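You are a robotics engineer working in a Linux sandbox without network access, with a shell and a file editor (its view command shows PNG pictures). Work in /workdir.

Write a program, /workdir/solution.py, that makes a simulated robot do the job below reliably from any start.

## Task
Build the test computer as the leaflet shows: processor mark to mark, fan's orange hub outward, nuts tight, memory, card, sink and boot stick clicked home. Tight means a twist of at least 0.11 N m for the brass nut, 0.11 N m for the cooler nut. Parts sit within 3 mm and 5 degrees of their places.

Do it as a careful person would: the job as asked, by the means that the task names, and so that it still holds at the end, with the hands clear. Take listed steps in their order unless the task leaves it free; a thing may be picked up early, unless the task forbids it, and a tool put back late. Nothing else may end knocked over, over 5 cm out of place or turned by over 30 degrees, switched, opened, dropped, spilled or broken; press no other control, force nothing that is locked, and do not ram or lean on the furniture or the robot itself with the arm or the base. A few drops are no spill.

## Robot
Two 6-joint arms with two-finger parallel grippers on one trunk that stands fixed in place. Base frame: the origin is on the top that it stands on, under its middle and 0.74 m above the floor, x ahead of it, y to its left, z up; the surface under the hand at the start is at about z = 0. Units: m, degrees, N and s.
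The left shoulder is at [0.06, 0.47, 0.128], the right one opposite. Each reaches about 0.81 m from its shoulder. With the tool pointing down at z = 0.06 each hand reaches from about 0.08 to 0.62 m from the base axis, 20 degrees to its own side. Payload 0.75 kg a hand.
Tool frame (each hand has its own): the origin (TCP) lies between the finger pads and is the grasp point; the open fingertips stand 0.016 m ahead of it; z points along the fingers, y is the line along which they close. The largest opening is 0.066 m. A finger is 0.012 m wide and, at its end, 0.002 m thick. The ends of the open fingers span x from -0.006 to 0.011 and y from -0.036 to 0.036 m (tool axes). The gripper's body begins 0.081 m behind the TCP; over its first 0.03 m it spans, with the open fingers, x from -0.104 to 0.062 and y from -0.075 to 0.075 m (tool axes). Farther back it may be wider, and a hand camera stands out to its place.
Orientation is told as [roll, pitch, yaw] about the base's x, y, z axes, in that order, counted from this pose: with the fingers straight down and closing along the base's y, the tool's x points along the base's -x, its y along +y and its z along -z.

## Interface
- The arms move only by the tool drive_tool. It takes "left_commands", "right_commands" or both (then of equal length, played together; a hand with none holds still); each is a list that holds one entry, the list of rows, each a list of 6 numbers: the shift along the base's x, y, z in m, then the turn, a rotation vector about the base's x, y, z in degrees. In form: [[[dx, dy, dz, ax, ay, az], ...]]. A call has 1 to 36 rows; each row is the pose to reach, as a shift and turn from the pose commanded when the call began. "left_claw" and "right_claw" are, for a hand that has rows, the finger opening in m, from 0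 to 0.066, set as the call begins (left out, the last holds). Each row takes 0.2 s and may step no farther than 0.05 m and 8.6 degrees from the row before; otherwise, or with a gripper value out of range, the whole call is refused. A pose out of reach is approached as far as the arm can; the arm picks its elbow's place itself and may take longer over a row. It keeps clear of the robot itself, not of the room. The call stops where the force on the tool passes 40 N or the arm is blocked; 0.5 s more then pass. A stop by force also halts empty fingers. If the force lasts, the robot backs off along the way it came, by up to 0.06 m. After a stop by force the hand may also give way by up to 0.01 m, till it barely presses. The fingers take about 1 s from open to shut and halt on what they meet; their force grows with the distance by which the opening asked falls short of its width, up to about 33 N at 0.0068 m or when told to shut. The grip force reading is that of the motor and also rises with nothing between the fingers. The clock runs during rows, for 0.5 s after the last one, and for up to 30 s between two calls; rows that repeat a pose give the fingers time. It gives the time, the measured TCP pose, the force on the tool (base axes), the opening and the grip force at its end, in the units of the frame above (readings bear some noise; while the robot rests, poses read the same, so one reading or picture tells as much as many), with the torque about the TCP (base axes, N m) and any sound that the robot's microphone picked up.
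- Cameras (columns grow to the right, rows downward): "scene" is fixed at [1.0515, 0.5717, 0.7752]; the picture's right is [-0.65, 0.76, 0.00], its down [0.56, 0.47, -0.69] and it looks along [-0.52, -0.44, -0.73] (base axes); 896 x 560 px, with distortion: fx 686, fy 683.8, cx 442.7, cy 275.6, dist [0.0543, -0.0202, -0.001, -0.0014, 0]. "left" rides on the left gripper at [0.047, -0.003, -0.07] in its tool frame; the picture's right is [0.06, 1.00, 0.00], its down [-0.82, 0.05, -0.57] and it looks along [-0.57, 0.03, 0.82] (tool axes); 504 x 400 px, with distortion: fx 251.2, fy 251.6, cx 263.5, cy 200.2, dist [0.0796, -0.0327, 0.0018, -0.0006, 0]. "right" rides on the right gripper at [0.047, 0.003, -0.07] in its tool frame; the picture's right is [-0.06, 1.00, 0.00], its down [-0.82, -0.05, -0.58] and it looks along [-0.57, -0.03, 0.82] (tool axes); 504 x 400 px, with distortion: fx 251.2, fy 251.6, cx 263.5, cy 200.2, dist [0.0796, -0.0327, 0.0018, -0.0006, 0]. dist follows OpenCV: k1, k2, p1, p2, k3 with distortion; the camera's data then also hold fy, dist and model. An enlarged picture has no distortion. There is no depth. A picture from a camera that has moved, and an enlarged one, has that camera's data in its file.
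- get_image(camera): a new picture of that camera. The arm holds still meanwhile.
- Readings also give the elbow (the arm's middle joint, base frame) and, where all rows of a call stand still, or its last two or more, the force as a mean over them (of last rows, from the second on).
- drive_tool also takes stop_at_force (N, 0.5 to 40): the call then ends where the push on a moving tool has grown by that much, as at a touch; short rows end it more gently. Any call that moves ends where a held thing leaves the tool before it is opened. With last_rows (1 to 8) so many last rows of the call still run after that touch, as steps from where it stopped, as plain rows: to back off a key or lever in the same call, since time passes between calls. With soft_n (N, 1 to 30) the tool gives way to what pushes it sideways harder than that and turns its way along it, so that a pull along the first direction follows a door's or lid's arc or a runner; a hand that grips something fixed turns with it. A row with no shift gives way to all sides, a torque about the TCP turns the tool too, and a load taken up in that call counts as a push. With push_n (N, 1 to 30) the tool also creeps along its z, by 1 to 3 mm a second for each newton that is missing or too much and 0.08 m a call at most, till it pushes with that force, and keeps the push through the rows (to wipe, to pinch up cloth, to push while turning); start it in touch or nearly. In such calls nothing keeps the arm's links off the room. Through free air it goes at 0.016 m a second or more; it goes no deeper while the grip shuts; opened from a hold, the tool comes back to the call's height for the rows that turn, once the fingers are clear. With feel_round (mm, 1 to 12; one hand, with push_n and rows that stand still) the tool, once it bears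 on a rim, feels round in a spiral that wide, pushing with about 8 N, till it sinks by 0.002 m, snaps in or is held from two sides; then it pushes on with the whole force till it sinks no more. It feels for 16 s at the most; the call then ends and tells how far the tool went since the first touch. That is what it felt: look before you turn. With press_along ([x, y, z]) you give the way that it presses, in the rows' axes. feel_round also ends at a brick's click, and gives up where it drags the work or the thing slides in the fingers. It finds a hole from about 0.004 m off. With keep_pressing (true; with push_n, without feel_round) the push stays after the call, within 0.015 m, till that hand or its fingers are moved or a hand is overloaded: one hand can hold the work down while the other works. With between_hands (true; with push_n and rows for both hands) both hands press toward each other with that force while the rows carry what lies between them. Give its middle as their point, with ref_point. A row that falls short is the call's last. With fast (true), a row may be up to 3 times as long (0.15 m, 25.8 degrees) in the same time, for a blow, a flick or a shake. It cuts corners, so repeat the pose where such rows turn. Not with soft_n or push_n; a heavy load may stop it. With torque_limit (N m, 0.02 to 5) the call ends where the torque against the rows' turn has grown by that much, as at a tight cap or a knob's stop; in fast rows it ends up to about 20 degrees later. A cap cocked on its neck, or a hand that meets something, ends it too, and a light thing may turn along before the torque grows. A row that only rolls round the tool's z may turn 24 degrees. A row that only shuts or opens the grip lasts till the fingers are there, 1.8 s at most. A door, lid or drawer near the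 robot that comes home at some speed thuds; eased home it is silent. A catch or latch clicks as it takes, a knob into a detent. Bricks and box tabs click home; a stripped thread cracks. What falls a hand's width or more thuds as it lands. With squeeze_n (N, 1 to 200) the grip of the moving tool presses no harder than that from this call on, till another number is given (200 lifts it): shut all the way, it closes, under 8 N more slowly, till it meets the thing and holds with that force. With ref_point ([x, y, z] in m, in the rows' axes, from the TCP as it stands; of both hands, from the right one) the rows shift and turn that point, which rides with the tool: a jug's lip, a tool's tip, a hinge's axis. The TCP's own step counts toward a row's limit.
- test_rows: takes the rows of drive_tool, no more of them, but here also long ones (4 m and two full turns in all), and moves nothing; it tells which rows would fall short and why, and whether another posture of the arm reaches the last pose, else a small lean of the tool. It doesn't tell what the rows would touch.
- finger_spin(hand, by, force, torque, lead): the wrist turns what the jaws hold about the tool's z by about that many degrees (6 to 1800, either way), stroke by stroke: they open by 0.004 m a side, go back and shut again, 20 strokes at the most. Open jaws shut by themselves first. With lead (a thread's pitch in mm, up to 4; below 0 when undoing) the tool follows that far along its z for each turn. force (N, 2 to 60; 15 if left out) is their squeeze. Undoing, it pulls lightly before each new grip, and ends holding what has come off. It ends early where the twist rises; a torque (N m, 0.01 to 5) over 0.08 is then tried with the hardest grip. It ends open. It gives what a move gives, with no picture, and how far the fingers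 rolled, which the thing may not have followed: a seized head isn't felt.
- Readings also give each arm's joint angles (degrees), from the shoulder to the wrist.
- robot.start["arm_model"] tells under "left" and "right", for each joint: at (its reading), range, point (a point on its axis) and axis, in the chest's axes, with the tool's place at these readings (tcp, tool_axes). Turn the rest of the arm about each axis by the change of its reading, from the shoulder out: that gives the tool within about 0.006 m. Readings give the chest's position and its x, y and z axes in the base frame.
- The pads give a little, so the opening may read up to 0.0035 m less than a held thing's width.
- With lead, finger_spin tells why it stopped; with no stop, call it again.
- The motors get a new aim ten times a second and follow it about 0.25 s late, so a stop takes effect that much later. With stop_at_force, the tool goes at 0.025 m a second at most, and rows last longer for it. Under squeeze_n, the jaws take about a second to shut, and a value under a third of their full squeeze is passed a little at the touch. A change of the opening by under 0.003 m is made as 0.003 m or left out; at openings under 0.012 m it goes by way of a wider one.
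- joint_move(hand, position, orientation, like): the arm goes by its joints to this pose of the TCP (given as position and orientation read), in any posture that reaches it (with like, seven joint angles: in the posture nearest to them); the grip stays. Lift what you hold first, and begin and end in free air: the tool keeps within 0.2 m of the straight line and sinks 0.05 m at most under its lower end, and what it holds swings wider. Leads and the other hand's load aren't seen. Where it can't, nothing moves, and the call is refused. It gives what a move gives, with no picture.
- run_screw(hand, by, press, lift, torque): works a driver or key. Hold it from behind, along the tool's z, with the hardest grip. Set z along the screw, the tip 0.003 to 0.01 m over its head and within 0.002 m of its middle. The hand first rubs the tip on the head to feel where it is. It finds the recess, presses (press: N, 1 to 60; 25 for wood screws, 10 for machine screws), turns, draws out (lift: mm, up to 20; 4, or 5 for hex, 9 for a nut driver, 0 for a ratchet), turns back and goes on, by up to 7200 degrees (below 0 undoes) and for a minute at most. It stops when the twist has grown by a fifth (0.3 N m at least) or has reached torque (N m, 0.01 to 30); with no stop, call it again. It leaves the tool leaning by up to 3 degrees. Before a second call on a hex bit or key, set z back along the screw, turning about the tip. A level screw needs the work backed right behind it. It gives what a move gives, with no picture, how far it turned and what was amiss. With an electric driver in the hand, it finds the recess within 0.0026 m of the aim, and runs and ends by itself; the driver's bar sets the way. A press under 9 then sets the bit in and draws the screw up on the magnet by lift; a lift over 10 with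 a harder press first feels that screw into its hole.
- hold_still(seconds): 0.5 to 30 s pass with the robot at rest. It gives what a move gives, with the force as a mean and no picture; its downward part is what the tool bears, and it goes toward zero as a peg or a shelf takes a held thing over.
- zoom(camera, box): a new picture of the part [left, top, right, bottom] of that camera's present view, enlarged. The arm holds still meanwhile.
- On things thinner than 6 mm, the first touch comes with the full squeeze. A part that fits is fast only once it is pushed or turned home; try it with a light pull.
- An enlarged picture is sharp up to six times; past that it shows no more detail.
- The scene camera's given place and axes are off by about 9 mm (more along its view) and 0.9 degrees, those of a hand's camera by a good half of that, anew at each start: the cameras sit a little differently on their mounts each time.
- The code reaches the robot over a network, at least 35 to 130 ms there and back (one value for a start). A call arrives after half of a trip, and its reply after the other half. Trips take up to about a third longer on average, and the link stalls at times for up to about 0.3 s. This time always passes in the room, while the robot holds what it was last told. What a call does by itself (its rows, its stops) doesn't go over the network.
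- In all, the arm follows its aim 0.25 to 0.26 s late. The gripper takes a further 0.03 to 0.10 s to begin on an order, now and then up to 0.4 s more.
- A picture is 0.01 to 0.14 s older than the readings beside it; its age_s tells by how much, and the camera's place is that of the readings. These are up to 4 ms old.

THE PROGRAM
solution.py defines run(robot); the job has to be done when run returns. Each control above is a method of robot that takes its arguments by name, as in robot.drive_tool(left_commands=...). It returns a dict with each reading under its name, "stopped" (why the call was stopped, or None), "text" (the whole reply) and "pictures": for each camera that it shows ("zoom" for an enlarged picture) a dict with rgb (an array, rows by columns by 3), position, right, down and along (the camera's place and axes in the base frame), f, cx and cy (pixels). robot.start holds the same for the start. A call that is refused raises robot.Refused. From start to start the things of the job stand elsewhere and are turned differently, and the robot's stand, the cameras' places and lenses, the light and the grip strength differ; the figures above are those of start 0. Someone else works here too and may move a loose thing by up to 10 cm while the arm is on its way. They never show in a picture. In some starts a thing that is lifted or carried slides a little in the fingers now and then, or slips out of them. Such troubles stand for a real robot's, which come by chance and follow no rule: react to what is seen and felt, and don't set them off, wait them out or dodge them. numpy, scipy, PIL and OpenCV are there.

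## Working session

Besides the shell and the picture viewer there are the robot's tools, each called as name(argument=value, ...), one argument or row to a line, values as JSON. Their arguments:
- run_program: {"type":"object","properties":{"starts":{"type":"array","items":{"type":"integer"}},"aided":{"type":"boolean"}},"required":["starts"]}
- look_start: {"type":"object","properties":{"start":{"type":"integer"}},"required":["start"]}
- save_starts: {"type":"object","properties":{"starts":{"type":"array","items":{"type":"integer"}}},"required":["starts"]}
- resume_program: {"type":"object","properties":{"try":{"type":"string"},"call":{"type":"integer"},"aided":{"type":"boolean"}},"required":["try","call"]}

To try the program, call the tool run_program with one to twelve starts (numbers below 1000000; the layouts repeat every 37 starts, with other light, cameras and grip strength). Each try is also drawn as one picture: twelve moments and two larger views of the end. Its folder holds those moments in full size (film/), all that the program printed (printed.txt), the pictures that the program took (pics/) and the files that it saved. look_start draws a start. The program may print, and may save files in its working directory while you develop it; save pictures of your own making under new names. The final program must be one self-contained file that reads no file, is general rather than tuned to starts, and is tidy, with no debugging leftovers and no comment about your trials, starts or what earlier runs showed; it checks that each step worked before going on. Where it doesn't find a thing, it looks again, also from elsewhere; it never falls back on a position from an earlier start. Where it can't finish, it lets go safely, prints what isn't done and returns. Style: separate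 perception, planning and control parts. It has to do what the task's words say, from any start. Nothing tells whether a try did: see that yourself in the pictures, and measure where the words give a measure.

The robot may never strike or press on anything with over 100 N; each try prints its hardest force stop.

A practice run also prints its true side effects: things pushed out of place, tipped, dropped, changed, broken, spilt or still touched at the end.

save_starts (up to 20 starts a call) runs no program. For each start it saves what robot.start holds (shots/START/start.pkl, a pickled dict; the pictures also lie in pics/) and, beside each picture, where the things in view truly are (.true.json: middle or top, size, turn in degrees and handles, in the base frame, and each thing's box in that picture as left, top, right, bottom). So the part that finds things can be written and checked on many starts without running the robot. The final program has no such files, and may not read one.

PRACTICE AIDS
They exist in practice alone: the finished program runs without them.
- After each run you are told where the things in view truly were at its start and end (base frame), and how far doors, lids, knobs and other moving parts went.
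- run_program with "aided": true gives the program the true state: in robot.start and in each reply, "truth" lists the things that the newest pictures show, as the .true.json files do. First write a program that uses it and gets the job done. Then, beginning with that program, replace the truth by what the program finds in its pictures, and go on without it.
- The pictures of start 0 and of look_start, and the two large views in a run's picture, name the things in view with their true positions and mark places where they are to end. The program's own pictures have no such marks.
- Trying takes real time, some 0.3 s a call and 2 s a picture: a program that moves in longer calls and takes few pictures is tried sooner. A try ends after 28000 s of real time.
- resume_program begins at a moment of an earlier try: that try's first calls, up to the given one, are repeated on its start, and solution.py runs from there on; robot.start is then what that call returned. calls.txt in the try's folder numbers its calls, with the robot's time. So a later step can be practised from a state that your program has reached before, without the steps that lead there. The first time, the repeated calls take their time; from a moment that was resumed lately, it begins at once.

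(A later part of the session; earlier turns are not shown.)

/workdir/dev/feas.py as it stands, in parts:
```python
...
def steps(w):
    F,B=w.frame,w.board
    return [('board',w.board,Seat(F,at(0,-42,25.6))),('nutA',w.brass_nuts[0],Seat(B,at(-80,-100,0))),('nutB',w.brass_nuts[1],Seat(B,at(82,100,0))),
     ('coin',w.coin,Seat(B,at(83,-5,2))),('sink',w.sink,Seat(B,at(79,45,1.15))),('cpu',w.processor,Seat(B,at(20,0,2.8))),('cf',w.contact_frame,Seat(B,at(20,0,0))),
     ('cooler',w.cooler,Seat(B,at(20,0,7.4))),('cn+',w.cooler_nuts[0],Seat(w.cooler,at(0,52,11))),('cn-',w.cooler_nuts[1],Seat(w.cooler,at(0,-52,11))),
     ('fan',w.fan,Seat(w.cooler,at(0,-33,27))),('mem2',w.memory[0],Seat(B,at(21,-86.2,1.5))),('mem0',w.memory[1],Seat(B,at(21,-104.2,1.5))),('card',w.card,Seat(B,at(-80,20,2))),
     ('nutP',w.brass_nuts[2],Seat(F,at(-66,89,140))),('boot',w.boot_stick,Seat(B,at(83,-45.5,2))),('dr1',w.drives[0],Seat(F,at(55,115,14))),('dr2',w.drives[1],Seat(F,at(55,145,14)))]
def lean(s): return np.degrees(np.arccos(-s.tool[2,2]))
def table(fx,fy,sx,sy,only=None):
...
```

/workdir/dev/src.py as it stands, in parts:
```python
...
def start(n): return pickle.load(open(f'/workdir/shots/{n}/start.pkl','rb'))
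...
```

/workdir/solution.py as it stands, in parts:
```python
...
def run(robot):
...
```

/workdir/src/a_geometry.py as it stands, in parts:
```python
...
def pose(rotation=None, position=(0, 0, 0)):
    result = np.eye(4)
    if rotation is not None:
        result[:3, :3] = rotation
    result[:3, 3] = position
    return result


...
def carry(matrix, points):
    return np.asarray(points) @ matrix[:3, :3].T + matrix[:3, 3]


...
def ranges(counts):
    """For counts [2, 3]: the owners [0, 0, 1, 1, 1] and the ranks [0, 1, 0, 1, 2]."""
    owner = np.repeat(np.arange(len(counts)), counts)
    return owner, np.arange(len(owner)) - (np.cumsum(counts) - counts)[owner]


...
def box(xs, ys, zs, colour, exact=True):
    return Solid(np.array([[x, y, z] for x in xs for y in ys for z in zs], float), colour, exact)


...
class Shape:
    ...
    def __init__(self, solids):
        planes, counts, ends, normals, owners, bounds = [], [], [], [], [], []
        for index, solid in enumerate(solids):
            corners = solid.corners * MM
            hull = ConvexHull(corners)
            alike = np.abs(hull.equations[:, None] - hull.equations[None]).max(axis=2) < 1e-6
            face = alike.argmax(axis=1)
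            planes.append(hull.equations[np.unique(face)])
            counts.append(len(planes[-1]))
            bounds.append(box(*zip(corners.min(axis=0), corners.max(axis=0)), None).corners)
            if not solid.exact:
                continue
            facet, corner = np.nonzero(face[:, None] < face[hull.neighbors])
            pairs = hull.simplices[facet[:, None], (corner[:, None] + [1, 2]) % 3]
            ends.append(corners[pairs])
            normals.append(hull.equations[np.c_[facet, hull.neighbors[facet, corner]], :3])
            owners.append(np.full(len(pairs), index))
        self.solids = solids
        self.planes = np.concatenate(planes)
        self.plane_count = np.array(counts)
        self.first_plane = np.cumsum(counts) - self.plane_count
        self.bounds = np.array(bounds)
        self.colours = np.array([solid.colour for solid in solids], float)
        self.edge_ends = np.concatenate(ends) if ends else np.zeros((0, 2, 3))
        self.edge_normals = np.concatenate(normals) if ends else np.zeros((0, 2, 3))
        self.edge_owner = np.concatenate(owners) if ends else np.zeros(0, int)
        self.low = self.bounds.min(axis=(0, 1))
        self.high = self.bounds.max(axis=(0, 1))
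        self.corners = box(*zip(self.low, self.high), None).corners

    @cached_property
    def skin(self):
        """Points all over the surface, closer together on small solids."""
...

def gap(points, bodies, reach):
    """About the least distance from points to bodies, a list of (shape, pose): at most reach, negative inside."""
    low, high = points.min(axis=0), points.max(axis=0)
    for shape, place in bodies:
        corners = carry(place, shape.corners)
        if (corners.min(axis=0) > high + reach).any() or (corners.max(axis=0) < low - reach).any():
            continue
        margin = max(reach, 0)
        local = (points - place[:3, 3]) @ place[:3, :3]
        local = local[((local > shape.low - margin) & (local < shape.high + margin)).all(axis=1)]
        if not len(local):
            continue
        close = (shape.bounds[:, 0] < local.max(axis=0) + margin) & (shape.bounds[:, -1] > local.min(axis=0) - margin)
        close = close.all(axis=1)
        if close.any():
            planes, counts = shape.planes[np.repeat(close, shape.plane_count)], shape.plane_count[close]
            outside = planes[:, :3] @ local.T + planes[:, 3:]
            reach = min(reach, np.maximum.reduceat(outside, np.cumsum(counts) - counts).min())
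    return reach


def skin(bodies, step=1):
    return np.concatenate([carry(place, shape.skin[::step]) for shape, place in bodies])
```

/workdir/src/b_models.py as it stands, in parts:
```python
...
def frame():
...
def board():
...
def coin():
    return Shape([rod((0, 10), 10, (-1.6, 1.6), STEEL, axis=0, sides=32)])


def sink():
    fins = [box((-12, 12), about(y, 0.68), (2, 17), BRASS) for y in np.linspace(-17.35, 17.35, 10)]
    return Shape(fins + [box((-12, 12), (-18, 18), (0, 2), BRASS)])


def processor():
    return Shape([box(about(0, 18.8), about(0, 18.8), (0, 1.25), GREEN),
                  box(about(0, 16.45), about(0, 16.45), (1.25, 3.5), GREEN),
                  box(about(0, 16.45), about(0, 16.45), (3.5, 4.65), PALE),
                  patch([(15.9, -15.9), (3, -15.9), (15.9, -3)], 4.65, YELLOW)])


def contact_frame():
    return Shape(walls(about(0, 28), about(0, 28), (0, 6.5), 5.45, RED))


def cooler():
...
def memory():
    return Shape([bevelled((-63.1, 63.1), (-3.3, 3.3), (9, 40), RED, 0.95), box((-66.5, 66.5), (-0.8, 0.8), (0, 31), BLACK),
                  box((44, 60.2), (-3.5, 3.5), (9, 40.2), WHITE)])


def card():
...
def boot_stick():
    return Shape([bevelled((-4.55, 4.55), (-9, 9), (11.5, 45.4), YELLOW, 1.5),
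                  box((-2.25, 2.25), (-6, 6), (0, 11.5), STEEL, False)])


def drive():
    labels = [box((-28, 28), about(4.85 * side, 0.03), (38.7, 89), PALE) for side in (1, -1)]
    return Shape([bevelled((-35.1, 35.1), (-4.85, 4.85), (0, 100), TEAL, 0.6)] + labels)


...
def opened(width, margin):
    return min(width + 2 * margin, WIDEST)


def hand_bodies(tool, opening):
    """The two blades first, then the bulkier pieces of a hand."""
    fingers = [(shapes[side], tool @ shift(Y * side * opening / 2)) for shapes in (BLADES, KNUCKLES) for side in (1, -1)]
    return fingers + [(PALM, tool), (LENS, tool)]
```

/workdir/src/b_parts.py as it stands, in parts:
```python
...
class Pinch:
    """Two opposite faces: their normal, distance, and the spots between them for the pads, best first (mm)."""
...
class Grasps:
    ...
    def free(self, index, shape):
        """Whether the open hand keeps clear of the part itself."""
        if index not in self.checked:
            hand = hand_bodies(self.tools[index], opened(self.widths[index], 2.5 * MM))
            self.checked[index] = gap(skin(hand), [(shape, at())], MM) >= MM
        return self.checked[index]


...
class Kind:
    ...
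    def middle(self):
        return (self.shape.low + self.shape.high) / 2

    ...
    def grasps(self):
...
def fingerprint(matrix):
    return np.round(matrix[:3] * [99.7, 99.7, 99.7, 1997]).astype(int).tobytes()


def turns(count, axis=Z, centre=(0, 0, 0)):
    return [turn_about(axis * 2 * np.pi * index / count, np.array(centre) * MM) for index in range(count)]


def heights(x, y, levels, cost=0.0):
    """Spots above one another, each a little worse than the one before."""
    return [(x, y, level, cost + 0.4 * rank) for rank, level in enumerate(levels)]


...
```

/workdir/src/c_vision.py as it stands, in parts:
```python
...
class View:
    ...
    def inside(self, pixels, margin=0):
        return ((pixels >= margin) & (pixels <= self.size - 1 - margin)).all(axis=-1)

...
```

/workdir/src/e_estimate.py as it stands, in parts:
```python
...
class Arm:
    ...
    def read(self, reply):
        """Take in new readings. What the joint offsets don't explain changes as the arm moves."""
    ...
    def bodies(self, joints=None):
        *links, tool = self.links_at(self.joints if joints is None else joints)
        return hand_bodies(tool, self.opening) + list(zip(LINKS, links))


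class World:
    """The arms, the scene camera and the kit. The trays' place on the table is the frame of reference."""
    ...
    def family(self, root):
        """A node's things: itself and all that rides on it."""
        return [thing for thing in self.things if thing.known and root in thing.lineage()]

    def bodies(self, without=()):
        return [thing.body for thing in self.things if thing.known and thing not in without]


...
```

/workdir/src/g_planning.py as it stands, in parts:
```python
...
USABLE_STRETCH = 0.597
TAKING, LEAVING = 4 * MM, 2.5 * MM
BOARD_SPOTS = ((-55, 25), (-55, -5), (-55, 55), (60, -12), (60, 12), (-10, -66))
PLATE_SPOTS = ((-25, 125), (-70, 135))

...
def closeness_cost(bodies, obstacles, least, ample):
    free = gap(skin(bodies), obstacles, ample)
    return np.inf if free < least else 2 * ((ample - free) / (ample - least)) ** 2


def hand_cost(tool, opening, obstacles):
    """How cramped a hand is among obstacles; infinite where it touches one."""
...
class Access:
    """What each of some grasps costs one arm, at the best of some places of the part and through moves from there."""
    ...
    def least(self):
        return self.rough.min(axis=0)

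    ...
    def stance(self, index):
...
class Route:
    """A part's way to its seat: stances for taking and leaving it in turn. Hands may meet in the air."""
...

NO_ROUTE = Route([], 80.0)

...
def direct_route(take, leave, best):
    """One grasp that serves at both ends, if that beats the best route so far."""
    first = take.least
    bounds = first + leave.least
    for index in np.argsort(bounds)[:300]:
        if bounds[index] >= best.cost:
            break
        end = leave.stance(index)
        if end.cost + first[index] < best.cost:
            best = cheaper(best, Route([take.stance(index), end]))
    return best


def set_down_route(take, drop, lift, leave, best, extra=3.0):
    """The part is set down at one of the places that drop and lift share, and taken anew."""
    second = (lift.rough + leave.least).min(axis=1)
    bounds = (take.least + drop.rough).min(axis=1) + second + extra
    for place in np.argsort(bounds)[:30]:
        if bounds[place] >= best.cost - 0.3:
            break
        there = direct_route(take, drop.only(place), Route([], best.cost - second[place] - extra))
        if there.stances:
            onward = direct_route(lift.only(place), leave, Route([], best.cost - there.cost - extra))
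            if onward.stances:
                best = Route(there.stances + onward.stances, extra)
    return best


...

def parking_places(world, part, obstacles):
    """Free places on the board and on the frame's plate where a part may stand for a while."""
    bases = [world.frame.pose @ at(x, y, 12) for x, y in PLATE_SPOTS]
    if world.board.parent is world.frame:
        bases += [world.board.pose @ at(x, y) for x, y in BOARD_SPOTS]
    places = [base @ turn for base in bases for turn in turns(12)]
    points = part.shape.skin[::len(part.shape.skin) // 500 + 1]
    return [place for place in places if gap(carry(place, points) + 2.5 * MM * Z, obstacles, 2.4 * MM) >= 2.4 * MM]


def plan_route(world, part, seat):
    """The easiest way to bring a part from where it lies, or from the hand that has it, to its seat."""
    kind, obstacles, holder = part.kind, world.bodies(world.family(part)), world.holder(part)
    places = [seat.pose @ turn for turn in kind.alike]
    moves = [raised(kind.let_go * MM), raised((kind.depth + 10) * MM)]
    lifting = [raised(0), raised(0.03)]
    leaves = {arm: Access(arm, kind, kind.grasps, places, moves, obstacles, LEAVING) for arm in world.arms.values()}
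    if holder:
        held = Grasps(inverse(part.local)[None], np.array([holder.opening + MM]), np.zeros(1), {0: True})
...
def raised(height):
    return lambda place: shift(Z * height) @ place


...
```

View /workdir/start0/pics/000_scene.png

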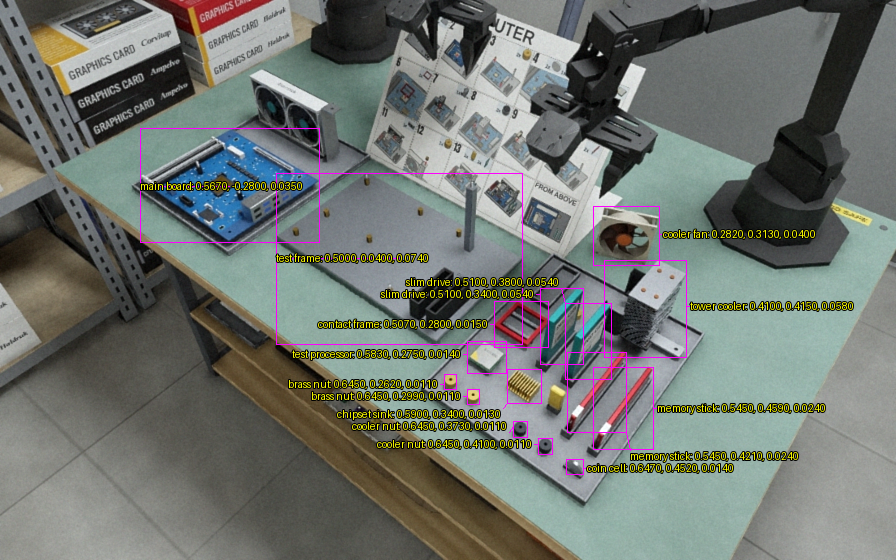

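```bash
cd /workdir && ls pics runs data && cat solution.py && ./py dev/feas.py 450,-60,0,0 450,-60,-36,19
```

```text
data:
ba.pkl
board.json
finger.pkl
frame.json
he.pkl
m0.json
m0.png
m16.json
m16.png
m18.json
m18.png
m4.json
m4.png
m7.json
m7.png
p.pkl
pairs.pkl
parts.pkl

pics:
grip.png
grip2.png
hull.png
layouts0.png
layouts1.png
ov.png
r7.png
t2.png

runs:
001_start0
003_start7
004_start7
005_start4
005_start7
005_start8
006_start0
006_start16
006_start18
006_start4
006_start7
007_start0
007_start16
007_start4
007_start7
008_start0
008_start7
009_start0
009_start7
010_start0
010_start1
010_start12
010_start3
010_start5
010_start9
011_start2
012_start113
012_start2
012_start39
012_start76
import sys,os,traceback; sys.path.insert(0,'/workdir/dev')
from src import *
def noise(robot,w,K):
    a=w.arms['left']; x=K.hands[a]
    T=w.stand.pose@pose(rot(Z*-40*DEG)@rot(Y*-20*DEG)@DOWN,[.43,.16,.2]); x.travel(T); q=a.joints.copy(); log('stretch',a.joints_for(T)[1])
    A,B=(a.nominal@posture(q+s*DEG*np.array([1,1,-2,2,2,2])).tool for s in(-1.5,1.5))
    for mode in('jm','d1','d3','stop','fast','claw'):
        P=[]
        for i in range(9):
            for C in(A,B):
                if mode=='jm':
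                    x.call('joint_move',hand='left',position=C[:3,3].tolist(),orientation=Rotation.from_matrix(C[:3,:3]@DOWN).as_euler('xyz',degrees=True).tolist()); x.command=C
                else: x.play([C]*(3 if mode=='d3' else 1),.03 if mode=='claw' else None,**({'stop_at_force':40} if mode=='stop' and C is B else {'fast':True} if mode=='fast' else {}))
            P.append(np.r_[difference(B,read_tool(x.reply,'left'))]/np.repeat([MM,DEG],3))
        log(mode,np.mean(P,0),np.std(P,0))
def run(robot):
    robot,n,w,eyes,K=begin(robot)
    if n==2: return noise(robot,w,K)
    F,B=w.frame,w.board; Lf,Rt=w.arms['left'],w.arms['right']
    def direct(arm,th,seat,extra=[]):
        k=th.kind; obs=w.bodies([th]); moves=[raised(k.let_go*MM),raised((k.depth+8)*MM)]+extra
        leg=cheapest_leg(Access(arm,k,[th.pose],[raised(0),raised(.03)],obs,TAKING),Access(arm,k,[seat.pose@s for s in k.alike],moves,obs,LEAVING))
        log('=====',th.name,leg and leg.cost,leg and np.array([np.degrees(np.arccos(-s.tool[2,2])) for s in(leg.take,leg.leave)]))
        if not leg: raise Trouble('no leg')
        seat=Seat(seat.base,inverse(seat.base.pose)@leg.leave.place); x=K.hands[arm]
        K.pick(th,leg.take); return x,leg,seat
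    th=w.brass_nuts[1]; th.kind.depth=7; ARC=120
    x,leg,seat=direct(Lf,th,Seat(F,at(-66,89,138)),[twisted(-ARC/2*DEG),twisted(-ARC*DEG)])
    if n==76:
        x.travel(K.tool_over(th,seat,.022)); K.sight(x,th,seat); x.slide(K.tool_over(th,seat,.011,np.array([.0015,.0015,0]))); log('before',dd(seat.pose,th.pose))
        x.play([x.command]*2,push_n=8,feel_round=4,press_along=[0,0,-1]); x._lose_track(); log('after',dd(seat.pose,th.pose),x.force); K.sight(x,th,seat)
        for i in range(3):
            x.call('finger_spin',hand='left',by=1200,force=30,torque=.2,lead=.7); log('spin',dd(seat.pose,th.pose),x.torque)
            if 'tight' in x.reply['text'] or 'twist' in x.reply['text']: break
        return
    th.kind.depth=9; K.set_in(x,th,seat); c=seat.pose[:3,3]; tight=0
    for stroke in range(40):
        T0=x.tool; P0=th.pose; h=K.height(th,seat); step=ARC if stroke<(11 if n==39 else 100) else 10
        for a in range(step,ARC+1,step):
            path=Lf.joints_for(np.array([turn_about(Z*-b*DEG,c)@shift(-Z*.001)@T0 for b in range(a-step+10,a+1,10)]))[0]
            ok=x.follow(path,free=False,shortest=.04,**({'torque_limit':.2} if n!=39 else {})); log('turn',stroke,a,dd(P0,th.pose),x.torque)
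            tight+=(not ok) or x.torque[2]>.2
        P1=th.pose; x.set_claw(.021)
        w.estimate.attach(th,F,inverse(F.pose)@pose(seat.pose[:3,:3],np.r_[seat.pose[:2,3],P1[2,3]]),spread((.3,.3,1),(1,1,.01)))
        T1=th.pose@leg.leave.grasp; now=-(np.r_[difference(P0,P1)][5])/DEG
        x.follow(Lf.joints_for(np.array([turn_about(Z*-a*DEG,c)@T1 for a in np.linspace(now,0,10)]))[0],shortest=.04)
        if stroke%3==2 or tight:
            w.estimate.loosen(F,JOSTLED)
            for cam in('left','scene'): eyes.inspect(cam,th,F)
            log('NUT',stroke,dd(seat.pose,th.pose)); c=seat.pose[:3,3]
        if tight>(16 if n==39 else 2): break
        K.grip(x,th,leg.leave)
    x.slide(raised(.04)(x.tool))
450 -60 0 0 total 505 29s: board:r4/3@15 nutA:lr12/1@8[r322@0 2] nutB:l9/6@38[r30@45 20] coin:lr^12/3@30 sink:NONE cpu:NONE cf:NONE(8s) cooler:lr13/2@23 cn+:l8/5@30[l45@30 14] cn-:lr16/2@30[r45@45 12](8s) fan:lr13/3@15 mem2:lr^13/4@30 mem0:lr^13/4@30 card:r4/2@15 nutP:l3/2@15[l120@23 6] boot:NONE dr1:l7/4@30 dr2:l5/3@23
450 -60 -36 19 total 475 38s: board:r4/2@15 nutA:lr10/1@8[r210@0 3] nutB:l6/4@30[l75@23 10] coin:lr^12/3@30 sink:NONE(4s) cpu:NONE cf:l15/7@30(8s) cooler:lr11/2@15 cn+:l5/3@23[l68@30 10] cn-:NONE[r45@45 13](11s) fan:lr11/2@15 mem2:lr^14/4@15 mem0:lr^14/4@15 card:r4/2@15 nutP:l2/2@15[l308@0 3] boot:NONE dr1:l4/3@15 dr2:l3/2@15
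```

```bash
cd /workdir && cat > /tmp/dbg.py <<'EOF'
from feas import *
def world(fx,fy,sx,sy,name):
    w=World(start(0)); w.stand.local=at(-fx,-fy); w.frame.local=at(sx,sy)
    for n,th,seat in steps(w):
        if n==name: return w,th,seat
        th.parent,th.local=seat.base,seat.local
def bests(acc,k=3,lim=200):
    out=[]
    for i in np.argsort(acc.least)[:lim]:
        if acc.least[i]==np.inf: break
        s=acc.stance(i)
        if s.cost<np.inf: out.append((round(s.cost,1),round(lean(s)),i))
    return sorted(out)[:k],len(out)
if __name__=='__main__':
  for name in sys.argv[2:]:
    w,th,seat=world(*map(int,sys.argv[1].split(',')),name); kind=th.kind; obs=w.bodies(w.family(th))
    places=[seat.pose@t for t in kind.alike]; moves=[raised(kind.let_go*MM),raised((kind.depth+10)*MM)]
    print('==',name,len(kind.grasps.tools),'free',sum(kind.grasps.free(i,kind.shape) for i in range(len(kind.grasps.tools))) if len(kind.grasps.tools)<900 else '?')
    P=parking_places(w,th,obs) if kind.stands else []; print('parking',len(P),{tuple(np.round(p[:2,3]/MM).astype(int).tolist()) for p in P})
    for a in w.arms.values():
        print(a.name,'take',bests(Access(a,kind,kind.grasps,[th.pose],[raised(0),raised(.03)],obs,TAKING)),'leave',bests(Access(a,kind,kind.grasps,places,moves,obs,LEAVING)))
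        if P: print('   park',bests(Access(a,kind,kind.grasps,P,[raised(0)],obs,TAKING),lim=60))
EOF
./py /tmp/dbg.py 450,-60,0,0 sink cpu cf boot; ./py /tmp/dbg.py 450,-60,-36,19 cn-
```

```text
== sink 136 free 136
parking 41 {(-55, 13), (-25, 125), (60, -54), (-55, -17), (-70, 135), (-55, -47)}
left take ([], 0) leave ([], 0)
   park ([(np.float64(1.7), 23, np.int64(22)), (np.float64(1.7), 23, np.int64(23)), (np.float64(1.7), 23, np.int64(90))], 60)
right take ([], 0) leave ([(np.float64(3.5), 38, np.int64(14)), (np.float64(3.5), 38, np.int64(15)), (np.float64(3.6), 30, np.int64(18))], 30)
   park ([(np.float64(1.1), 8, np.int64(31)), (np.float64(1.2), 8, np.int64(29)), (np.float64(1.2), 15, np.int64(27))], 60)
== cpu 156 free 156
parking 24 {(-70, 135), (-25, 125)}
left take ([(np.float64(1.9), 15, np.int64(9)), (np.float64(2.1), 8, np.int64(11)), (np.float64(2.1), 15, np.int64(8))], 42) leave ([], 0)
   park ([], 0)
right take ([], 0) leave ([(np.float64(2.1), 15, np.int64(68)), (np.float64(2.2), 15, np.int64(42)), (np.float64(2.3), 8, np.int64(40))], 57)
   park ([], 0)
== cf 612 free 612
parking 20 {(-70, 135), (-25, 125)}
left take ([], 0) leave ([], 0)
   park ([(np.float64(3.0), 15, np.int64(188)), (np.float64(3.0), 15, np.int64(189)), (np.float64(3.0), 15, np.int64(190))], 12)
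right take ([], 0) leave ([(np.float64(2.2), 15, np.int64(188)), (np.float64(2.2), 15, np.int64(189)), (np.float64(2.2), 15, np.int64(190))], 120)
   park ([], 0)
== boot 396 free 396
parking 0 set()
left take ([(np.float64(1.5), 0, np.int64(230)), (np.float64(1.5), 8, np.int64(294)), (np.float64(1.6), 8, np.int64(31))], 104) leave ([], 0)
right take ([], 0) leave ([(np.float64(3.6), 38, np.int64(42)), (np.float64(3.8), 38, np.int64(108)), (np.float64(3.8), 45, np.int64(110))], 10)
== cn- 816 free 816
parking 84 {(-91, -28), (24, -35), (-91, 32), (-106, 154), (-61, 144), (-91, 2), (24, -11)}
left take ([(np.float64(1.7), 15, np.int64(311)), (np.float64(1.8), 15, np.int64(288)), (np.float64(1.9), 8, np.int64(336))], 101) leave ([], 0)
   park ([(np.float64(1.3), 0, np.int64(384)), (np.float64(1.3), 0, np.int64(386)), (np.float64(1.3), 0, np.int64(388))], 60)
right take ([], 0) leave ([(np.float64(2.7), 23, np.int64(264)), (np.float64(2.7), 23, np.int64(265)), (np.float64(2.7), 23, np.int64(266))], 24)
   park ([], 0)
```

```bash
cd /workdir && cat > /tmp/dbg2.py <<'EOF'
sys=__import__('sys'); sys.path.insert(0,'/tmp')
from dbg import *
from collections import Counter
names=['blade+','blade-','kn+','kn-','palm','lens']
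def why(w,th,acc,k=14):
    things=[t for t in w.things if t is not th]
    o=np.dstack(np.unravel_index(np.argsort(acc.rough,axis=None),acc.rough.shape))[0]; seen=set(); res=[]
    for p,i in o[:3000]:
        if acc.rough[p,i]==np.inf: break
        T=acc.tools[p,0,i]; f=fingerprint(T)
        if f in seen: continue
        seen.add(f); g=[]
        for m,tool in enumerate(acc.tools[p,:,i]):
            for nm,b in zip(names,hand_bodies(tool,opened(acc.grasps.widths[i],acc.margin))):
                for t in things:
                    d=gap(skin([b]),[t.body],.003)-(.0003 if 'blade' in nm else .002)
                    if d<0: g.append((round(d/MM,1),nm,t.name,m))
        res.append((min(g)[0] if g else 0,round(acc.rough[p,i],1),np.round(T[:3,2],2),np.round(T[:3,0],1),np.round(T[:3,1],1),np.round(carry(T,PAD)/MM),sorted(g)[:2]))
        if len(res)>150: break
    for r in sorted(res,key=lambda r:-r[0])[:k]: print('  ',*r)
for name in ('sink','cf'):
    w,th,seat=world(450,-60,0,0,name); kind=th.kind; obs=w.bodies(w.family(th)); print(name)
    why(w,th,Access(w.arms['left'],kind,kind.grasps,[th.pose],[raised(0),raised(.03)],obs,TAKING),6)
w,th,seat=world(450,-60,0,0,'boot'); kind=th.kind; obs=w.bodies(w.family(th)); print('boot')
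why(w,th,Access(w.arms['right'],kind,kind.grasps,[seat.pose],[raised(0),raised(.019)],obs,LEAVING),18)
EOF
./py /tmp/dbg2.py | sed 's/np.float64//g'
```

```text
sink
   -0.2 9.9 [ 0.    0.5  -0.87] [0.  0.9 0.5] [ 1. -0.  0.] [ 90. 300.  16.] [((-0.2), 'palm', 'frame', 0)]
   -0.4 8.4 [ 0.    0.5  -0.87] [-0.  -0.9 -0.5] [-1.  0.  0.] [ 90. 300.  13.] [((-0.4), 'kn+', 'slim drive', 0), ((-0.1), 'kn+', 'slim drive', 1)]
   -0.4 8.8 [ 0.    0.5  -0.87] [-0.  -0.9 -0.5] [-1.  0.  0.] [ 90. 300.  16.] [((-0.4), 'kn+', 'slim drive', 0), ((-0.1), 'kn+', 'slim drive', 1)]
   -1.3 4.6 [ 0.    0.38 -0.92] [0.  0.9 0.4] [ 1. -0.  0.] [ 90. 300.  13.] [((-1.3), 'kn-', 'slim drive', 0), ((-0.1), 'kn-', 'slim drive', 1)]
   -1.3 4.9 [ 0.    0.38 -0.92] [0.  0.9 0.4] [ 1. -0.  0.] [ 90. 300.  16.] [((-1.3), 'kn-', 'slim drive', 0), ((-0.1), 'kn-', 'slim drive', 1)]
   -1.3 9.3 [ 0.    0.5  -0.87] [0.  0.9 0.5] [ 1. -0.  0.] [ 90. 300.  13.] [((-1.3), 'palm', 'frame', 0)]
cf
   -3.3 1.1 [-0.   -0.13 -0.99] [-0.  -1.   0.1] [-1.  0.  0.] [  7. 240.  17.] [((-3.3), 'kn+', 'fan', 0), ((-2.5), 'palm', 'slim drive', 0)]
   -3.3 1.3 [-0.   -0.13 -0.99] [-0.  -1.   0.1] [-1.  0.  0.] [  7. 240.  18.] [((-3.3), 'kn+', 'fan', 0), ((-1.7), 'palm', 'slim drive', 0)]
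   -3.3 1.5 [-0.   -0.13 -0.99] [-0.  -1.   0.1] [-1.  0.  0.] [  7. 240.  19.] [((-3.3), 'kn+', 'fan', 0), ((-0.9), 'palm', 'slim drive', 0)]
   -3.5 1.8 [-0.   -0.13 -0.99] [-0.  -1.   0.1] [-1.  0.  0.] [  7. 258.  17.] [((-3.5), 'kn+', 'fan', 0), ((-1.8), 'palm', 'slim drive', 0)]
   -3.5 2.0 [-0.   -0.13 -0.99] [-0.  -1.   0.1] [-1.  0.  0.] [  7. 258.  18.] [((-3.5), 'kn+', 'fan', 0), ((-1.3), 'kn-', 'slim drive', 0)]
   -3.5 2.1 [ 0.    0.13 -0.99] [0.  1.  0.1] [ 1. -0.  0.] [  7. 258.  18.] [((-3.5), 'kn-', 'fan', 0), ((-3.2), 'lens', 'slim drive', 0)]
boot
   0 2.8 [ 0.    0.61 -0.79] [0.  0.8 0.6] [1. 0. 0.] [ 83. -87.  64.] []
   0 3.0 [ 0.    0.61 -0.79] [0.  0.8 0.6] [1. 0. 0.] [ 83. -87.  69.] []
   0 3.4 [ 0.    0.71 -0.71] [0.  0.7 0.7] [1. 0. 0.] [ 83. -87.  64.] []
   0 3.6 [ 0.    0.71 -0.71] [0.  0.7 0.7] [1. 0. 0.] [ 83. -87.  69.] []
   0 4.3 [ 0.    0.71 -0.71] [ 0.  -0.7 -0.7] [-1.  0.  0.] [ 83. -87.  64.] []
   0 4.4 [ 0.    0.79 -0.61] [0.  0.6 0.8] [1. 0. 0.] [ 83. -87.  69.] []
   0 4.5 [ 0.    0.71 -0.71] [ 0.  -0.7 -0.7] [-1.  0.  0.] [ 83. -87.  69.] []
   0 5.3 [ 0.    0.79 -0.61] [ 0.  -0.6 -0.8] [-1.  0.  0.] [ 83. -87.  64.] []
   0 5.5 [ 0.    0.79 -0.61] [ 0.  -0.6 -0.8] [-1.  0.  0.] [ 83. -87.  69.] []
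   0 6.7 [ 0.    0.87 -0.5 ] [ 0.  -0.5 -0.9] [-1.  0.  0.] [ 83. -87.  69.] []
   -0.3 4.2 [ 0.    0.79 -0.61] [0.  0.6 0.8] [1. 0. 0.] [ 83. -87.  64.] [((-0.3), 'kn-', 'memory stick', 0)]
   -0.3 5.4 [ 0.    0.87 -0.5 ] [0.  0.5 0.9] [1. 0. 0.] [ 83. -87.  69.] [((-0.3), 'kn-', 'memory stick', 0)]
   -0.4 6.5 [ 0.    0.87 -0.5 ] [ 0.  -0.5 -0.9] [-1.  0.  0.] [ 83. -87.  64.] [((-0.4), 'kn+', 'memory stick', 0)]
   -0.4 8.0 [ 0.    0.92 -0.38] [ 0.  -0.4 -0.9] [-1.  0.  0.] [ 83. -87.  69.] [((-0.4), 'kn+', 'memory stick', 0)]
   -0.7 2.4 [ 0.    0.5  -0.87] [0.  0.9 0.5] [1. 0. 0.] [ 83. -87.  64.] [((-0.7), 'blade-', 'tower cooler', 0), ((-0.3), 'kn-', 'tower cooler', 0)]
   -0.7 2.7 [ 0.    0.5  -0.87] [0.  0.9 0.5] [1. 0. 0.] [ 83. -87.  69.] [((-0.7), 'blade-', 'tower cooler', 0), ((-0.3), 'kn-', 'tower cooler', 0)]
   -0.7 2.9 [ 0.    0.5  -0.87] [0.  0.9 0.5] [1. 0. 0.] [ 83. -87.  50.] [((-0.7), 'blade-', 'tower cooler', 0), ((-0.7), 'blade-', 'tower cooler', 1)]
   -0.7 3.5 [ 0.    0.61 -0.79] [ 0.  -0.8 -0.6] [-1.  0.  0.] [ 83. -87.  64.] [((-0.7), 'blade+', 'tower cooler', 0)]
```

```bash
cd /workdir && python3 - <<'EOF'
import re
p='src/b_parts.py'; s=open(p).read()
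i=s.index('def heights(')
s=s[:i]+'''def grid(xs, ys, zs, middle=(0, 0), cost=0.0):
    """Spots for the pads: the worse the farther from the middle, and each level a little worse than the one before."""
    return [(x, y, z, cost + np.hypot(x - middle[0], y - middle[1]) / 15 + 0.4 * rank)
            for x, y, (rank, z) in product(xs, ys, enumerate(zs))]


def nut_kind(colour):
    return Kind(nut(colour), [Pinch(Y, 15.7, grid([0], [0], (8, 9.5)), 60)], depth=7.2, alike=turns(24), stands=True)


BOARD = Kind(board(), [Pinch(Y, 44.5, grid([3.4], [0], (4.8, 5.6, 6.4), (3.4, 0)), 45),
                       Pinch(X, 44.5, grid([20], [16.6], (4.8, 5.6, 6.4), (20, 0)), 45)], depth=9, weight=3)
BRASS_NUT, COOLER_NUT = nut_kind(BRASS), nut_kind(BLACK)
COIN = Kind(coin(), [Pinch(X, 3.2, grid([0], [0], (15, 17, 19)), 0)], depth=8, alike=turns(24, X, (0, 0, 10)))
SINK = Kind(sink(), [Pinch(X, 24, grid([0], (0, -9, 9), (9, 12)), 60), Pinch(Y, 36, grid([0], [0], (9, 12)), 60)],
            depth=4, alike=turns(2), push=25, stands=True)
PROCESSOR = Kind(processor(), [Pinch(axis, 37.6, grid([0], [0], (2.8, 3.5)), 45) for axis in (X, Y)], depth=2,
                 stands=True)
CONTACT_FRAME = Kind(contact_frame(), [Pinch(Y, 56, grid((0, -18, 18), [0], (5, 5.8, 6.6)), 60),
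                                       Pinch(Y, 5.45, grid([0], [25.3], (5, 5.8, 6.6)), 60)], depth=4.7,
                     alike=turns(4), stands=True)
COOLER = Kind(cooler(), [Pinch(Y, 40, grid((0, -22, 22), [0], (92, 99)), 100)], depth=10, weight=3, stands=True)
FAN = Kind(fan(), [Pinch(Y, 25, grid([0], [0], [77]) + grid((-30, 30), [0], [74]), 100)], depth=45, let_go=10, weight=1,
           stands=True)
MEMORY = Kind(memory(), [Pinch(Y, 6.6, grid((0, -15, 15, -30, 30, -50, 52), [0], (29, 34)), 100)], depth=6, push=25,
              weight=0.3)
CARD = Kind(card(), [Pinch(X, 30.8, grid([14.6], (0, -20, 20, -45, 45), [92], (14.6, 0)), 100)], depth=8, push=25,
            weight=3)
BOOT_STICK = Kind(boot_stick(), [Pinch(X, 9.1, grid([0], (0, -5, 5), (36, 41, 31, 26, 21)), 90),
                                 Pinch(Y, 18, grid([0], [0], (36, 41, 22)), 90)], depth=9, push=20)
DRIVE = Kind(drive(), [Pinch(Y, 9.7, grid((0, -20, 20), [0], [88]), 100)], depth=33, weight=0.6)
'''
open(p,'w').write(s)
p='src/g_planning.py'; s=open(p).read()
s=s.replace('''TAKING, LEAVING = 4 * MM, 2.5 * MM
BOARD_SPOTS = ((-55, 25), (-55, -5), (-55, 55), (60, -12), (60, 12), (-10, -66))
PLATE_SPOTS = ((-25, 125), (-70, 135))''','''TAKING, LEAVING = 3 * MM, 2.5 * MM
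BOARD_SPOTS = ((-54, 25, 0), (-54, -5, 0), (-54, 55, 0), (-54, 80, 0), (60, 12, 0), (-10, -66, 0), (-15, 60, 0))
PEDESTALS = ((5, 101.8, 31), (-12, 101.8, 31), (22, 101.8, 31))
PLATE_SPOTS = ((-25, 125, 12), (-70, 135, 12), (-20, 105, 12))''')
s=s.replace('''    free = gap(skin(bodies), obstacles, ample)
    return np.inf if free < least else 2 * ((ample - free) / (ample - least)) ** 2
''','''    free = gap(skin(bodies), obstacles, ample)
    if free < least - min(least, 2 * MM) - 0.2 * MM:
        return np.inf
    return 2 * ((ample - free) / (ample - least)) ** 2 + 2 * max(least - free, 0) / MM
''')
s=s.replace('''    for index in np.argsort(bounds)[:300]:
        if bounds''','''    for index in np.argsort(bounds):
        if bounds''')
i=s.index('def parking_places'); j=s.index('def plan_route')
s=s[:i]+'''def parking_places(world, part, obstacles):
    """Free places on the board and on the frame's plate where a part may stand for a while."""
    bases = [world.frame.pose @ at(*spot) for spot in PLATE_SPOTS]
    if world.board.parent is world.frame:
        flat = part.shape.high[2] < 0.02
        bases += [world.board.pose @ at(*spot) for spot in BOARD_SPOTS + (PEDESTALS if flat else ())]
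    places = [base @ at(yaw=yaw) for base in bases for yaw in np.arange(0, 360 / len(part.kind.alike), 15)]
    points = part.shape.skin[::len(part.shape.skin) // 500 + 1]
    return [place for place in places if gap(carry(place, points) + 2.5 * MM * Z, obstacles, 2.4 * MM) >= 2.4 * MM]


'''+s[j:]
open(p,'w').write(s)
EOF
(./py dev/feas.py 450,-60,0,0 450,-60,-36,19 400,40,0,0 & ./py dev/feas.py 500,40,-36,-20 500,-10,-36,0 450,40,-36,-20; wait)
```

```text
450 -60 0 0 total 321 70s: board:r4/3@15 nutA:lr13/1@8[r322@0 2] nutB:l9/6@38[r30@45 20] coin:lr^12/3@30 sink:lr^23/5@38(12s) cpu:NONE cf:lr22/3@30(34s) cooler:lr13/2@23 cn+:l8/5@30[l45@30 14] cn-:lr16/2@30[r45@45 12](10s) fan:lr12/2@23 mem2:lr^13/4@30 mem0:lr^13/4@30 card:r4/2@15 nutP:l3/2@15[l120@23 6] boot:lr^13/3@38 dr1:l7/4@30 dr2:l5/3@23
500 40 -36 -20 total 548 88s: board:NONE nutA:lr20/5@38[r195@0 3](6s) nutB:l6/4@30[l52@23 13] coin:NONE sink:l20/9@38(8s) cpu:NONE(4s) cf:lr^18/4@30(42s) cooler:lr^26/11@30 cn+:l8/3@30[l45@30 12] cn-:NONE[r45@45 14](15s) fan:lr15/4@30 mem2:lr^19/4@30 mem0:lr^18/3@23 card:r6/4@23 nutP:l2/2@8[l300@0 3] boot:lr^16/5@45 dr1:l4/3@23 dr2:l3/2@15
450 -60 -36 19 total 226 83s: board:r4/2@15 nutA:lr12/1@8[r210@0 3] nutB:l6/4@30[l75@23 10] coin:lr^12/3@30 sink:l19/8@38(17s) cpu:lr22/3@30(6s) cf:lr15/3@23(34s) cooler:lr11/2@15 cn+:l5/3@23[l68@30 10] cn-:lr17/3@23[r45@45 13](15s) fan:lr10/2@23 mem2:lr^14/4@15 mem0:lr^14/4@15 card:r4/2@15 nutP:l2/2@15[l308@0 3] boot:lr^13/3@38 dr1:l4/3@15 dr2:l3/2@15
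400 40 0 0 total 152 19s: board:r5/3@15 nutA:l7/4@38[r308@0 2] nutB:l3/2@15[l322@0 5] coin:l5/4@30 sink:l6/3@23 cpu:l4/3@15 cf:l9/3@23 cooler:l9/5@45 cn+:l3/2@15[l90@30 7] cn-:lr12/3@23[r52@52 13](10s) fan:lr12/3@30 mem2:lr^12/4@30 mem0:lr^11/3@15 card:r5/3@23 nutP:l2/1@8[l322@8 2] boot:lr^13/3@38 dr1:l2/2@8 dr2:l2/1@8
500 -10 -36 0 total 479 89s: board:r15/9@15 nutA:lr19/2@23[r240@0 3](6s) nutB:l8/5@30[l52@23 13] coin:NONE sink:l25/13@45(16s) cpu:NONE(5s) cf:l19/9@30(40s) cooler:lr14/4@30 cn+:l7/5@23[l52@30 12] cn-:NONE[r45@45 14](13s) fan:lr15/3@30 mem2:lr^20/4@15 mem0:lr^20/4@15 card:r5/3@23 nutP:l3/2@15[l308@0 4] boot:lr^15/4@38 dr1:l5/3@23 dr2:l4/2@23
450 40 -36 -20 total 199 34s: board:r5/3@8 nutA:lr11/1@15[r172@0 3] nutB:l4/3@23[l98@15 7] coin:l8/6@45 sink:l7/4@30 cpu:lr20/3@30(6s) cf:l9/5@30 cooler:lr11/3@30 cn+:l4/2@23[l82@30 8] cn-:lr18/4@30[r38@52 14](16s) fan:lr11/3@23 mem2:lr^14/4@15 mem0:lr^14/4@15 card:r5/3@15 nutP:l2/1@8[l300@0 3] boot:lr^13/3@38 dr1:l3/2@15 dr2:l3/2@8
```

```bash
cd /workdir && python3 - <<'EOF'
p='src/b_parts.py'; s=open(p).read()
s=s.replace('''COIN = Kind(coin(), [Pinch(X, 3.2, grid([0], [0], (15, 17, 19)), 0)], depth=8, alike=turns(24, X, (0, 0, 10)))''',
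'''COIN = Kind(coin(), [Pinch(X, 3.2, grid([0], [0], (15, 17, 19)), 0), Pinch(Y, 20, grid([0], [0], (12.5, 13.5), cost=4), 30)],
            depth=8, alike=turns(24, X, (0, 0, 10)))''')
s=s.replace('''PROCESSOR = Kind(processor(), [Pinch(axis, 37.6, grid([0], [0], (2.8, 3.5)), 45) for axis in (X, Y)], depth=2,
                 stands=True)''','''PROCESSOR = Kind(processor(), [Pinch(axis, 32.9, grid([0], [0], (5.6, 6.3, 7, 7.6)), 40) for axis in (X, Y)], depth=2,
                 stands=True)''')
s=s.replace("gap(skin(hand), [(shape, at())], MM) >= MM","gap(skin(hand), [(shape, at())], MM) >= 0.15 * MM")
open(p,'w').write(s)
p='src/g_planning.py'; s=open(p).read()
s=s.replace('''    places = [base @ at(yaw=yaw)''','''    if world.cooler.parent is world.board and part.kind.size < 0.015:
        bases.append(world.cooler.pose @ at(z=106.1))
    places = [base @ at(yaw=yaw)''')
open(p,'w').write(s)
EOF
cat > /tmp/prof.py <<'EOF'
from feas import *
import cProfile,pstats
cProfile.run("table(500,40,-36,-20)","/tmp/prof")
pstats.Stats("/tmp/prof").sort_stats("cumtime").print_stats(22)
EOF
(./py /tmp/prof.py | cut -c1-900 & ./py dev/feas.py 450,-60,0,0 > /tmp/o1; wait; cat /tmp/o1)
cat >> /tmp/dbg2.py <<'EOF'
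EOF
sed -i '/^for name in/,$d' /tmp/dbg2.py; cat >> /tmp/dbg2.py <<'EOF'
w,th,seat=world(*map(int,sys.argv[1].split(',')),sys.argv[2]); kind=th.kind; obs=w.bodies(w.family(th))
why(w,th,Access(w.arms[sys.argv[3]],kind,kind.grasps,[th.pose] if sys.argv[4]=='take' else [seat.pose@t for t in kind.alike],[raised(0),raised(.019)],obs,LEAVING),8)
EOF
./py /tmp/dbg2.py 500,40,-36,-20 board right leave | sed 's/np.float64//g'
```

```text
450 -60 0 0 total 260 85s: board:r4/2@15 nutA:lr13/1@8[r322@0 2] nutB:l9/6@38[r30@45 20] coin:lr^12/3@30 sink:lr^23/5@38(16s) cpu:lr20/3@30 cf:lr22/3@30(45s) cooler:lr13/2@23 cn+:l8/5@30[l45@30 14] cn-:lr16/2@30[r45@45 12](9s) fan:lr12/2@23 mem2:lr^13/4@30 mem0:lr^13/4@30 card:r4/2@15 nutP:l3/2@15[l120@23 6] boot:lr^13/3@38 dr1:l7/4@30 dr2:l5/3@23
   0 3.0 [ 0.38  0.   -0.92] [0.9 0.  0.4] [ 0. -1.  0.] [-33. -62.  30.] []
   0 3.2 [ 0.38  0.   -0.92] [0.9 0.  0.4] [ 0. -1.  0.] [-33. -62.  31.] []
   0 3.4 [ 0.5   0.   -0.87] [-0.9  0.  -0.5] [0. 1. 0.] [-33. -62.  30.] []
   0 3.4 [ 0.38  0.   -0.92] [0.9 0.  0.4] [ 0. -1.  0.] [-33. -62.  32.] []
   0 3.6 [ 0.38  0.   -0.92] [-0.9  0.  -0.4] [0. 1. 0.] [-33. -62.  30.] []
   0 3.6 [ 0.5   0.   -0.87] [-0.9  0.  -0.5] [0. 1. 0.] [-33. -62.  31.] []
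   0 3.8 [ 0.38  0.   -0.92] [-0.9  0.  -0.4] [0. 1. 0.] [-33. -62.  31.] []
   0 3.8 [ 0.61  0.   -0.79] [-0.8  0.  -0.6] [0. 1. 0.] [-33. -62.  30.] []Traceback (most recent call last):
  File "/tmp/prof.py", line 3, in <module>
    cProfile.run("table(500,40,-36,-20)","/tmp/prof")
    ~~~~~~~~~~~~^^^^^^^^^^^^^^^^^^^^^^^^^^^^^^^^^^^^^
    return _pyprofile._Utils(Profile).run(statement, filename, sort)
           ~~~~~~~~~~~~~~~~~~~~~~~~~~~~~~^^^^^^^^^^^^^^^^^^^^^^^^^^^
    prof.run(statement)
    ~~~~~~~~^^^^^^^^^^^
    return self.runctx(cmd, dict, dict)
           ~~~~~~~~~~~^^^^^^^^^^^^^^^^^
    exec(cmd, globals, locals)
    ~~~~^^^^^^^^^^^^^^^^^^^^^^
  File "<string>", line 1, in <module>
NameError: name 'table' is not defined. Did you mean: 'tile'?
```

```bash
cd /workdir && rm /tmp/feas.py; (./py /tmp/prof.py | cut -c1-900 | grep -v '^$' & ./py /tmp/dbg2.py 500,40,-36,-20 board right take | sed 's/np.float64//g' > /tmp/o1; wait; cat /tmp/o1)
```

```text
500 40 -36 -20 total 300 115s: board:r13/7@30 nutA:lr20/5@38[r195@0 3](9s) nutB:l6/4@30[l52@23 13] coin:lr^17/5@45 sink:l20/9@38(12s) cpu:lr19/4@38(6s) cf:lr^18/4@30(57s) cooler:lr^26/11@30 cn+:l8/3@30[l45@30 12] cn-:lr23/3@30[r45@45 14](15s) fan:lr15/4@30 mem2:lr^19/4@30 mem0:lr^18/3@23 card:r6/4@23 nutP:l2/2@8[l300@0 3] boot:lr^16/5@45 dr1:l4/3@23 dr2:l3/2@15
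Mon Dec 28 20:12:55 2026    /tmp/prof
         26298527 function calls (26247874 primitive calls) in 115.050 seconds
   Ordered by: cumulative time
   List reduced from 354 to 22 due to restriction <22>
   ncalls  tottime  percall  cumtime  percall filename:lineno(function)
        1    0.000    0.000  115.088  115.088 {built-in method builtins.exec}
        1    0.000    0.000  115.088  115.088 <string>:1(<module>)
        1    0.003    0.003  115.088  115.088 /workdir/dev/feas.py:10(table)
       18    0.005    0.000  109.616    6.090 /workdir/src/g_planning.py:240(plan_route)
    68009    0.586    0.000  104.274    0.002 /workdir/src/g_planning.py:84(crowding)
    47183    0.419    0.000   99.538    0.002 /workdir/src/g_planning.py:98(stance)
    74618   26.438    0.000   97.252    0.001 /workdir/src/a_geometry.py:173(gap)
    67823    0.273    0.000   96.984    0.001 /workdir/src/g_planning.py:31(closeness_cost)
      356    0.160    0.000   95.466    0.268 /workdir/src/g_planning.py:128(direct_route)
       13    0.005    0.000   90.767    6.982 /workdir/src/g_planning.py:141(set_down_route)
    40085    0.111    0.000   86.715    0.002 /workdir/src/g_planning.py:38(hand_cost)
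  4825665   43.510    0.000   43.510    0.000 {method 'reduce' of 'numpy.ufunc' objects}
    96358   18.192    0.000   18.192    0.000 {method 'reduceat' of 'numpy.ufunc' objects}
  1642043    0.711    0.000   16.833    0.000 {method 'min' of 'numpy.ndarray' objects}
   789721    0.351    0.000   14.821    0.000 {method 'max' of 'numpy.ndarray' objects}
       11    0.165    0.015   11.655    1.060 /workdir/src/g_planning.py:201(air_route)
   324439    0.184    0.000   11.147    0.000 {method 'all' of 'numpy.ndarray' objects}
  1606046    8.104    0.000    8.308    0.000 /workdir/src/a_geometry.py:55(carry)
        5    0.008    0.002    5.446    1.089 /workdir/src/g_planning.py:271(plan_stroke)
   0 1.6 [ 0.26  0.   -0.97] [1.  0.  0.3] [ 0. -1.  0.] [  70. -320.   24.] []
   0 1.6 [ 0.26  0.   -0.97] [-1.   0.  -0.3] [0. 1. 0.] [  70. -320.   24.] []
   0 1.7 [ 0.13  0.   -0.99] [-1.   0.  -0.1] [0. 1. 0.] [  70. -320.   24.] []
   0 1.8 [ 0.13  0.   -0.99] [1.  0.  0.1] [ 0. -1.  0.] [  70. -320.   24.] []
   0 1.8 [ 0.26  0.   -0.97] [1.  0.  0.3] [ 0. -1.  0.] [  70. -320.   25.] []
   0 1.9 [ 0.26  0.   -0.97] [-1.   0.  -0.3] [0. 1. 0.] [  70. -320.   25.] []
   0 1.9 [ 0.38  0.   -0.92] [-0.9  0.  -0.4] [0. 1. 0.] [  70. -320.   24.] []
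   0 1.9 [ 0.13  0.   -0.99] [-1.   0.  -0.1] [0. 1. 0.] [  70. -320.   25.] []
```

```bash
cd /workdir && python3 - <<'EOF'
p='src/a_geometry.py'; s=open(p).read()
i=s.index('def gap('); j=s.index('def skin(bodies')
s=s[:i]+'''def gap(points, bodies, reach):
    """About the least distance from points to bodies, a list of (shape, pose): at most reach, negative inside."""
    if not bodies:
        return reach
    points = np.ascontiguousarray(points.T)
    corners = np.array([place[:3] for _, place in bodies]) @ np.array([shape.box for shape, _ in bodies])
    apart = np.maximum(corners.min(axis=2) - points.max(axis=1), points.min(axis=1) - corners.max(axis=2)).max(axis=1)
    for index in np.argsort(apart):
        margin = max(reach, 0)
        if apart[index] > margin:
            break
        shape, place = bodies[index]
        local = place[:3, :3].T @ (points - place[:3, 3:])
        local = local[:, ((local > shape.low[:, None] - margin) & (local < shape.high[:, None] + margin)).all(axis=0)]
        if not local.size:
            continue
        near = True
        for axis, coordinates in enumerate(local):
            near = near & (np.abs(coordinates - shape.middles[:, axis, None]) < shape.halves[:, axis, None] + margin)
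        solid, point = np.nonzero(near)
        if len(solid):
            counts = shape.plane_count[solid]
            pair, rank = ranges(counts)
            planes = shape.planes[shape.first_plane[solid][pair] + rank]
            outside = np.einsum("ij,ji->i", planes[:, :3], local[:, point[pair]]) + planes[:, 3]
            reach = min(reach, np.maximum.reduceat(outside, np.cumsum(counts) - counts).min())
    return reach


'''+s[j:]
s=s.replace('''        self.corners = box(*zip(self.low, self.high), None).corners
''','''        self.corners = box(*zip(self.low, self.high), None).corners
        self.box = np.c_[self.corners, np.ones(8)].T
        self.middles, self.halves = self.bounds.mean(axis=1), np.ptp(self.bounds, axis=1) / 2
''')
open(p,'w').write(s)
p='src/g_planning.py'; s=open(p).read()
s=s.replace("if bounds[place] >= best.cost - 0.3:","if bounds[place] >= 0.85 * best.cost:")
s=s.replace('''        if bounds[index] >= best.cost:
            break
        end = leave''','''        if bounds[index] >= best.cost * (0.92 if best.stances else 1):
            break
        end = leave''')
s=s.replace("NO_ROUTE = Route([], 80.0)","NO_ROUTE = Route([], 60.0)")
open(p,'w').write(s)
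EOF
(./py dev/feas.py 450,-60,0,0 500,40,-30,-20 & ./py dev/feas.py 500,-10,-36,0 500,-20,-36,10 > /tmp/o1; wait; cat /tmp/o1)
```

```text
450 -60 0 0 total 261 38s: board:r4/2@15 nutA:lr13/1@8[r322@0 2] nutB:l9/6@38[r30@45 20] coin:lr^12/3@30 sink:lr^23/5@38(7s) cpu:lr20/3@30 cf:lr22/3@30(20s) cooler:lr13/2@23 cn+:l8/5@30[l45@30 14] cn-:lr16/2@30[r45@45 12](4s) fan:lr12/2@23 mem2:lr^13/4@30 mem0:lr^13/4@30 card:r4/2@15 nutP:l3/2@15[l120@23 6] boot:lr^13/3@38 dr1:l7/4@30 dr2:l5/3@23
500 40 -30 -20 total 323 53s: board:r14/7@30 nutA:lr21/5@38[r188@0 3](4s) nutB:l7/4@30[l45@23 14] coin:lr^17/6@45 sink:l21/10@38(5s) cpu:lr19/4@38 cf:lr^18/5@38(27s) cooler:lr^28/13@30 cn+:l8/3@30[l45@30 13] cn-:lr38/4@30[r38@45 14](8s) fan:lr16/5@30 mem2:lr^20/4@15 mem0:lr^18/3@23 card:r6/4@23 nutP:l2/1@15[l300@0 3] boot:lr^16/5@45 dr1:l4/3@23 dr2:l4/2@23
500 -10 -36 0 total 300 47s: board:r12/7@23 nutA:lr19/2@23[r240@0 3](4s) nutB:l8/5@30[l52@23 13] coin:lr^16/5@45 sink:l25/13@45(9s) cpu:lr23/3@38 cf:l19/9@30(19s) cooler:lr14/4@30 cn+:l7/5@23[l52@30 12] cn-:lr24/2@30[r45@45 14](6s) fan:lr15/3@30 mem2:lr^20/4@15 mem0:lr^20/4@15 card:r5/3@23 nutP:l3/2@15[l308@0 4] boot:lr^15/4@38 dr1:l5/3@23 dr2:l4/2@23
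500 -20 -36 10 total 303 53s: board:r13/7@23 nutA:lr19/3@30[r218@0 4](4s) nutB:l8/5@30[l60@23 13] coin:lr^16/5@45 sink:l25/13@45(9s) cpu:ll25/10@38 cf:l21/11@30(25s) cooler:lr14/4@30 cn+:l7/4@23[l60@30 12] cn-:lr24/2@30[r45@45 14](8s) fan:lr15/3@30 mem2:lr^20/4@15 mem0:lr^20/4@15 card:r5/3@23 nutP:l3/2@15[l308@0 4] boot:lr^15/4@38 dr1:l5/3@23 dr2:l4/2@23
```

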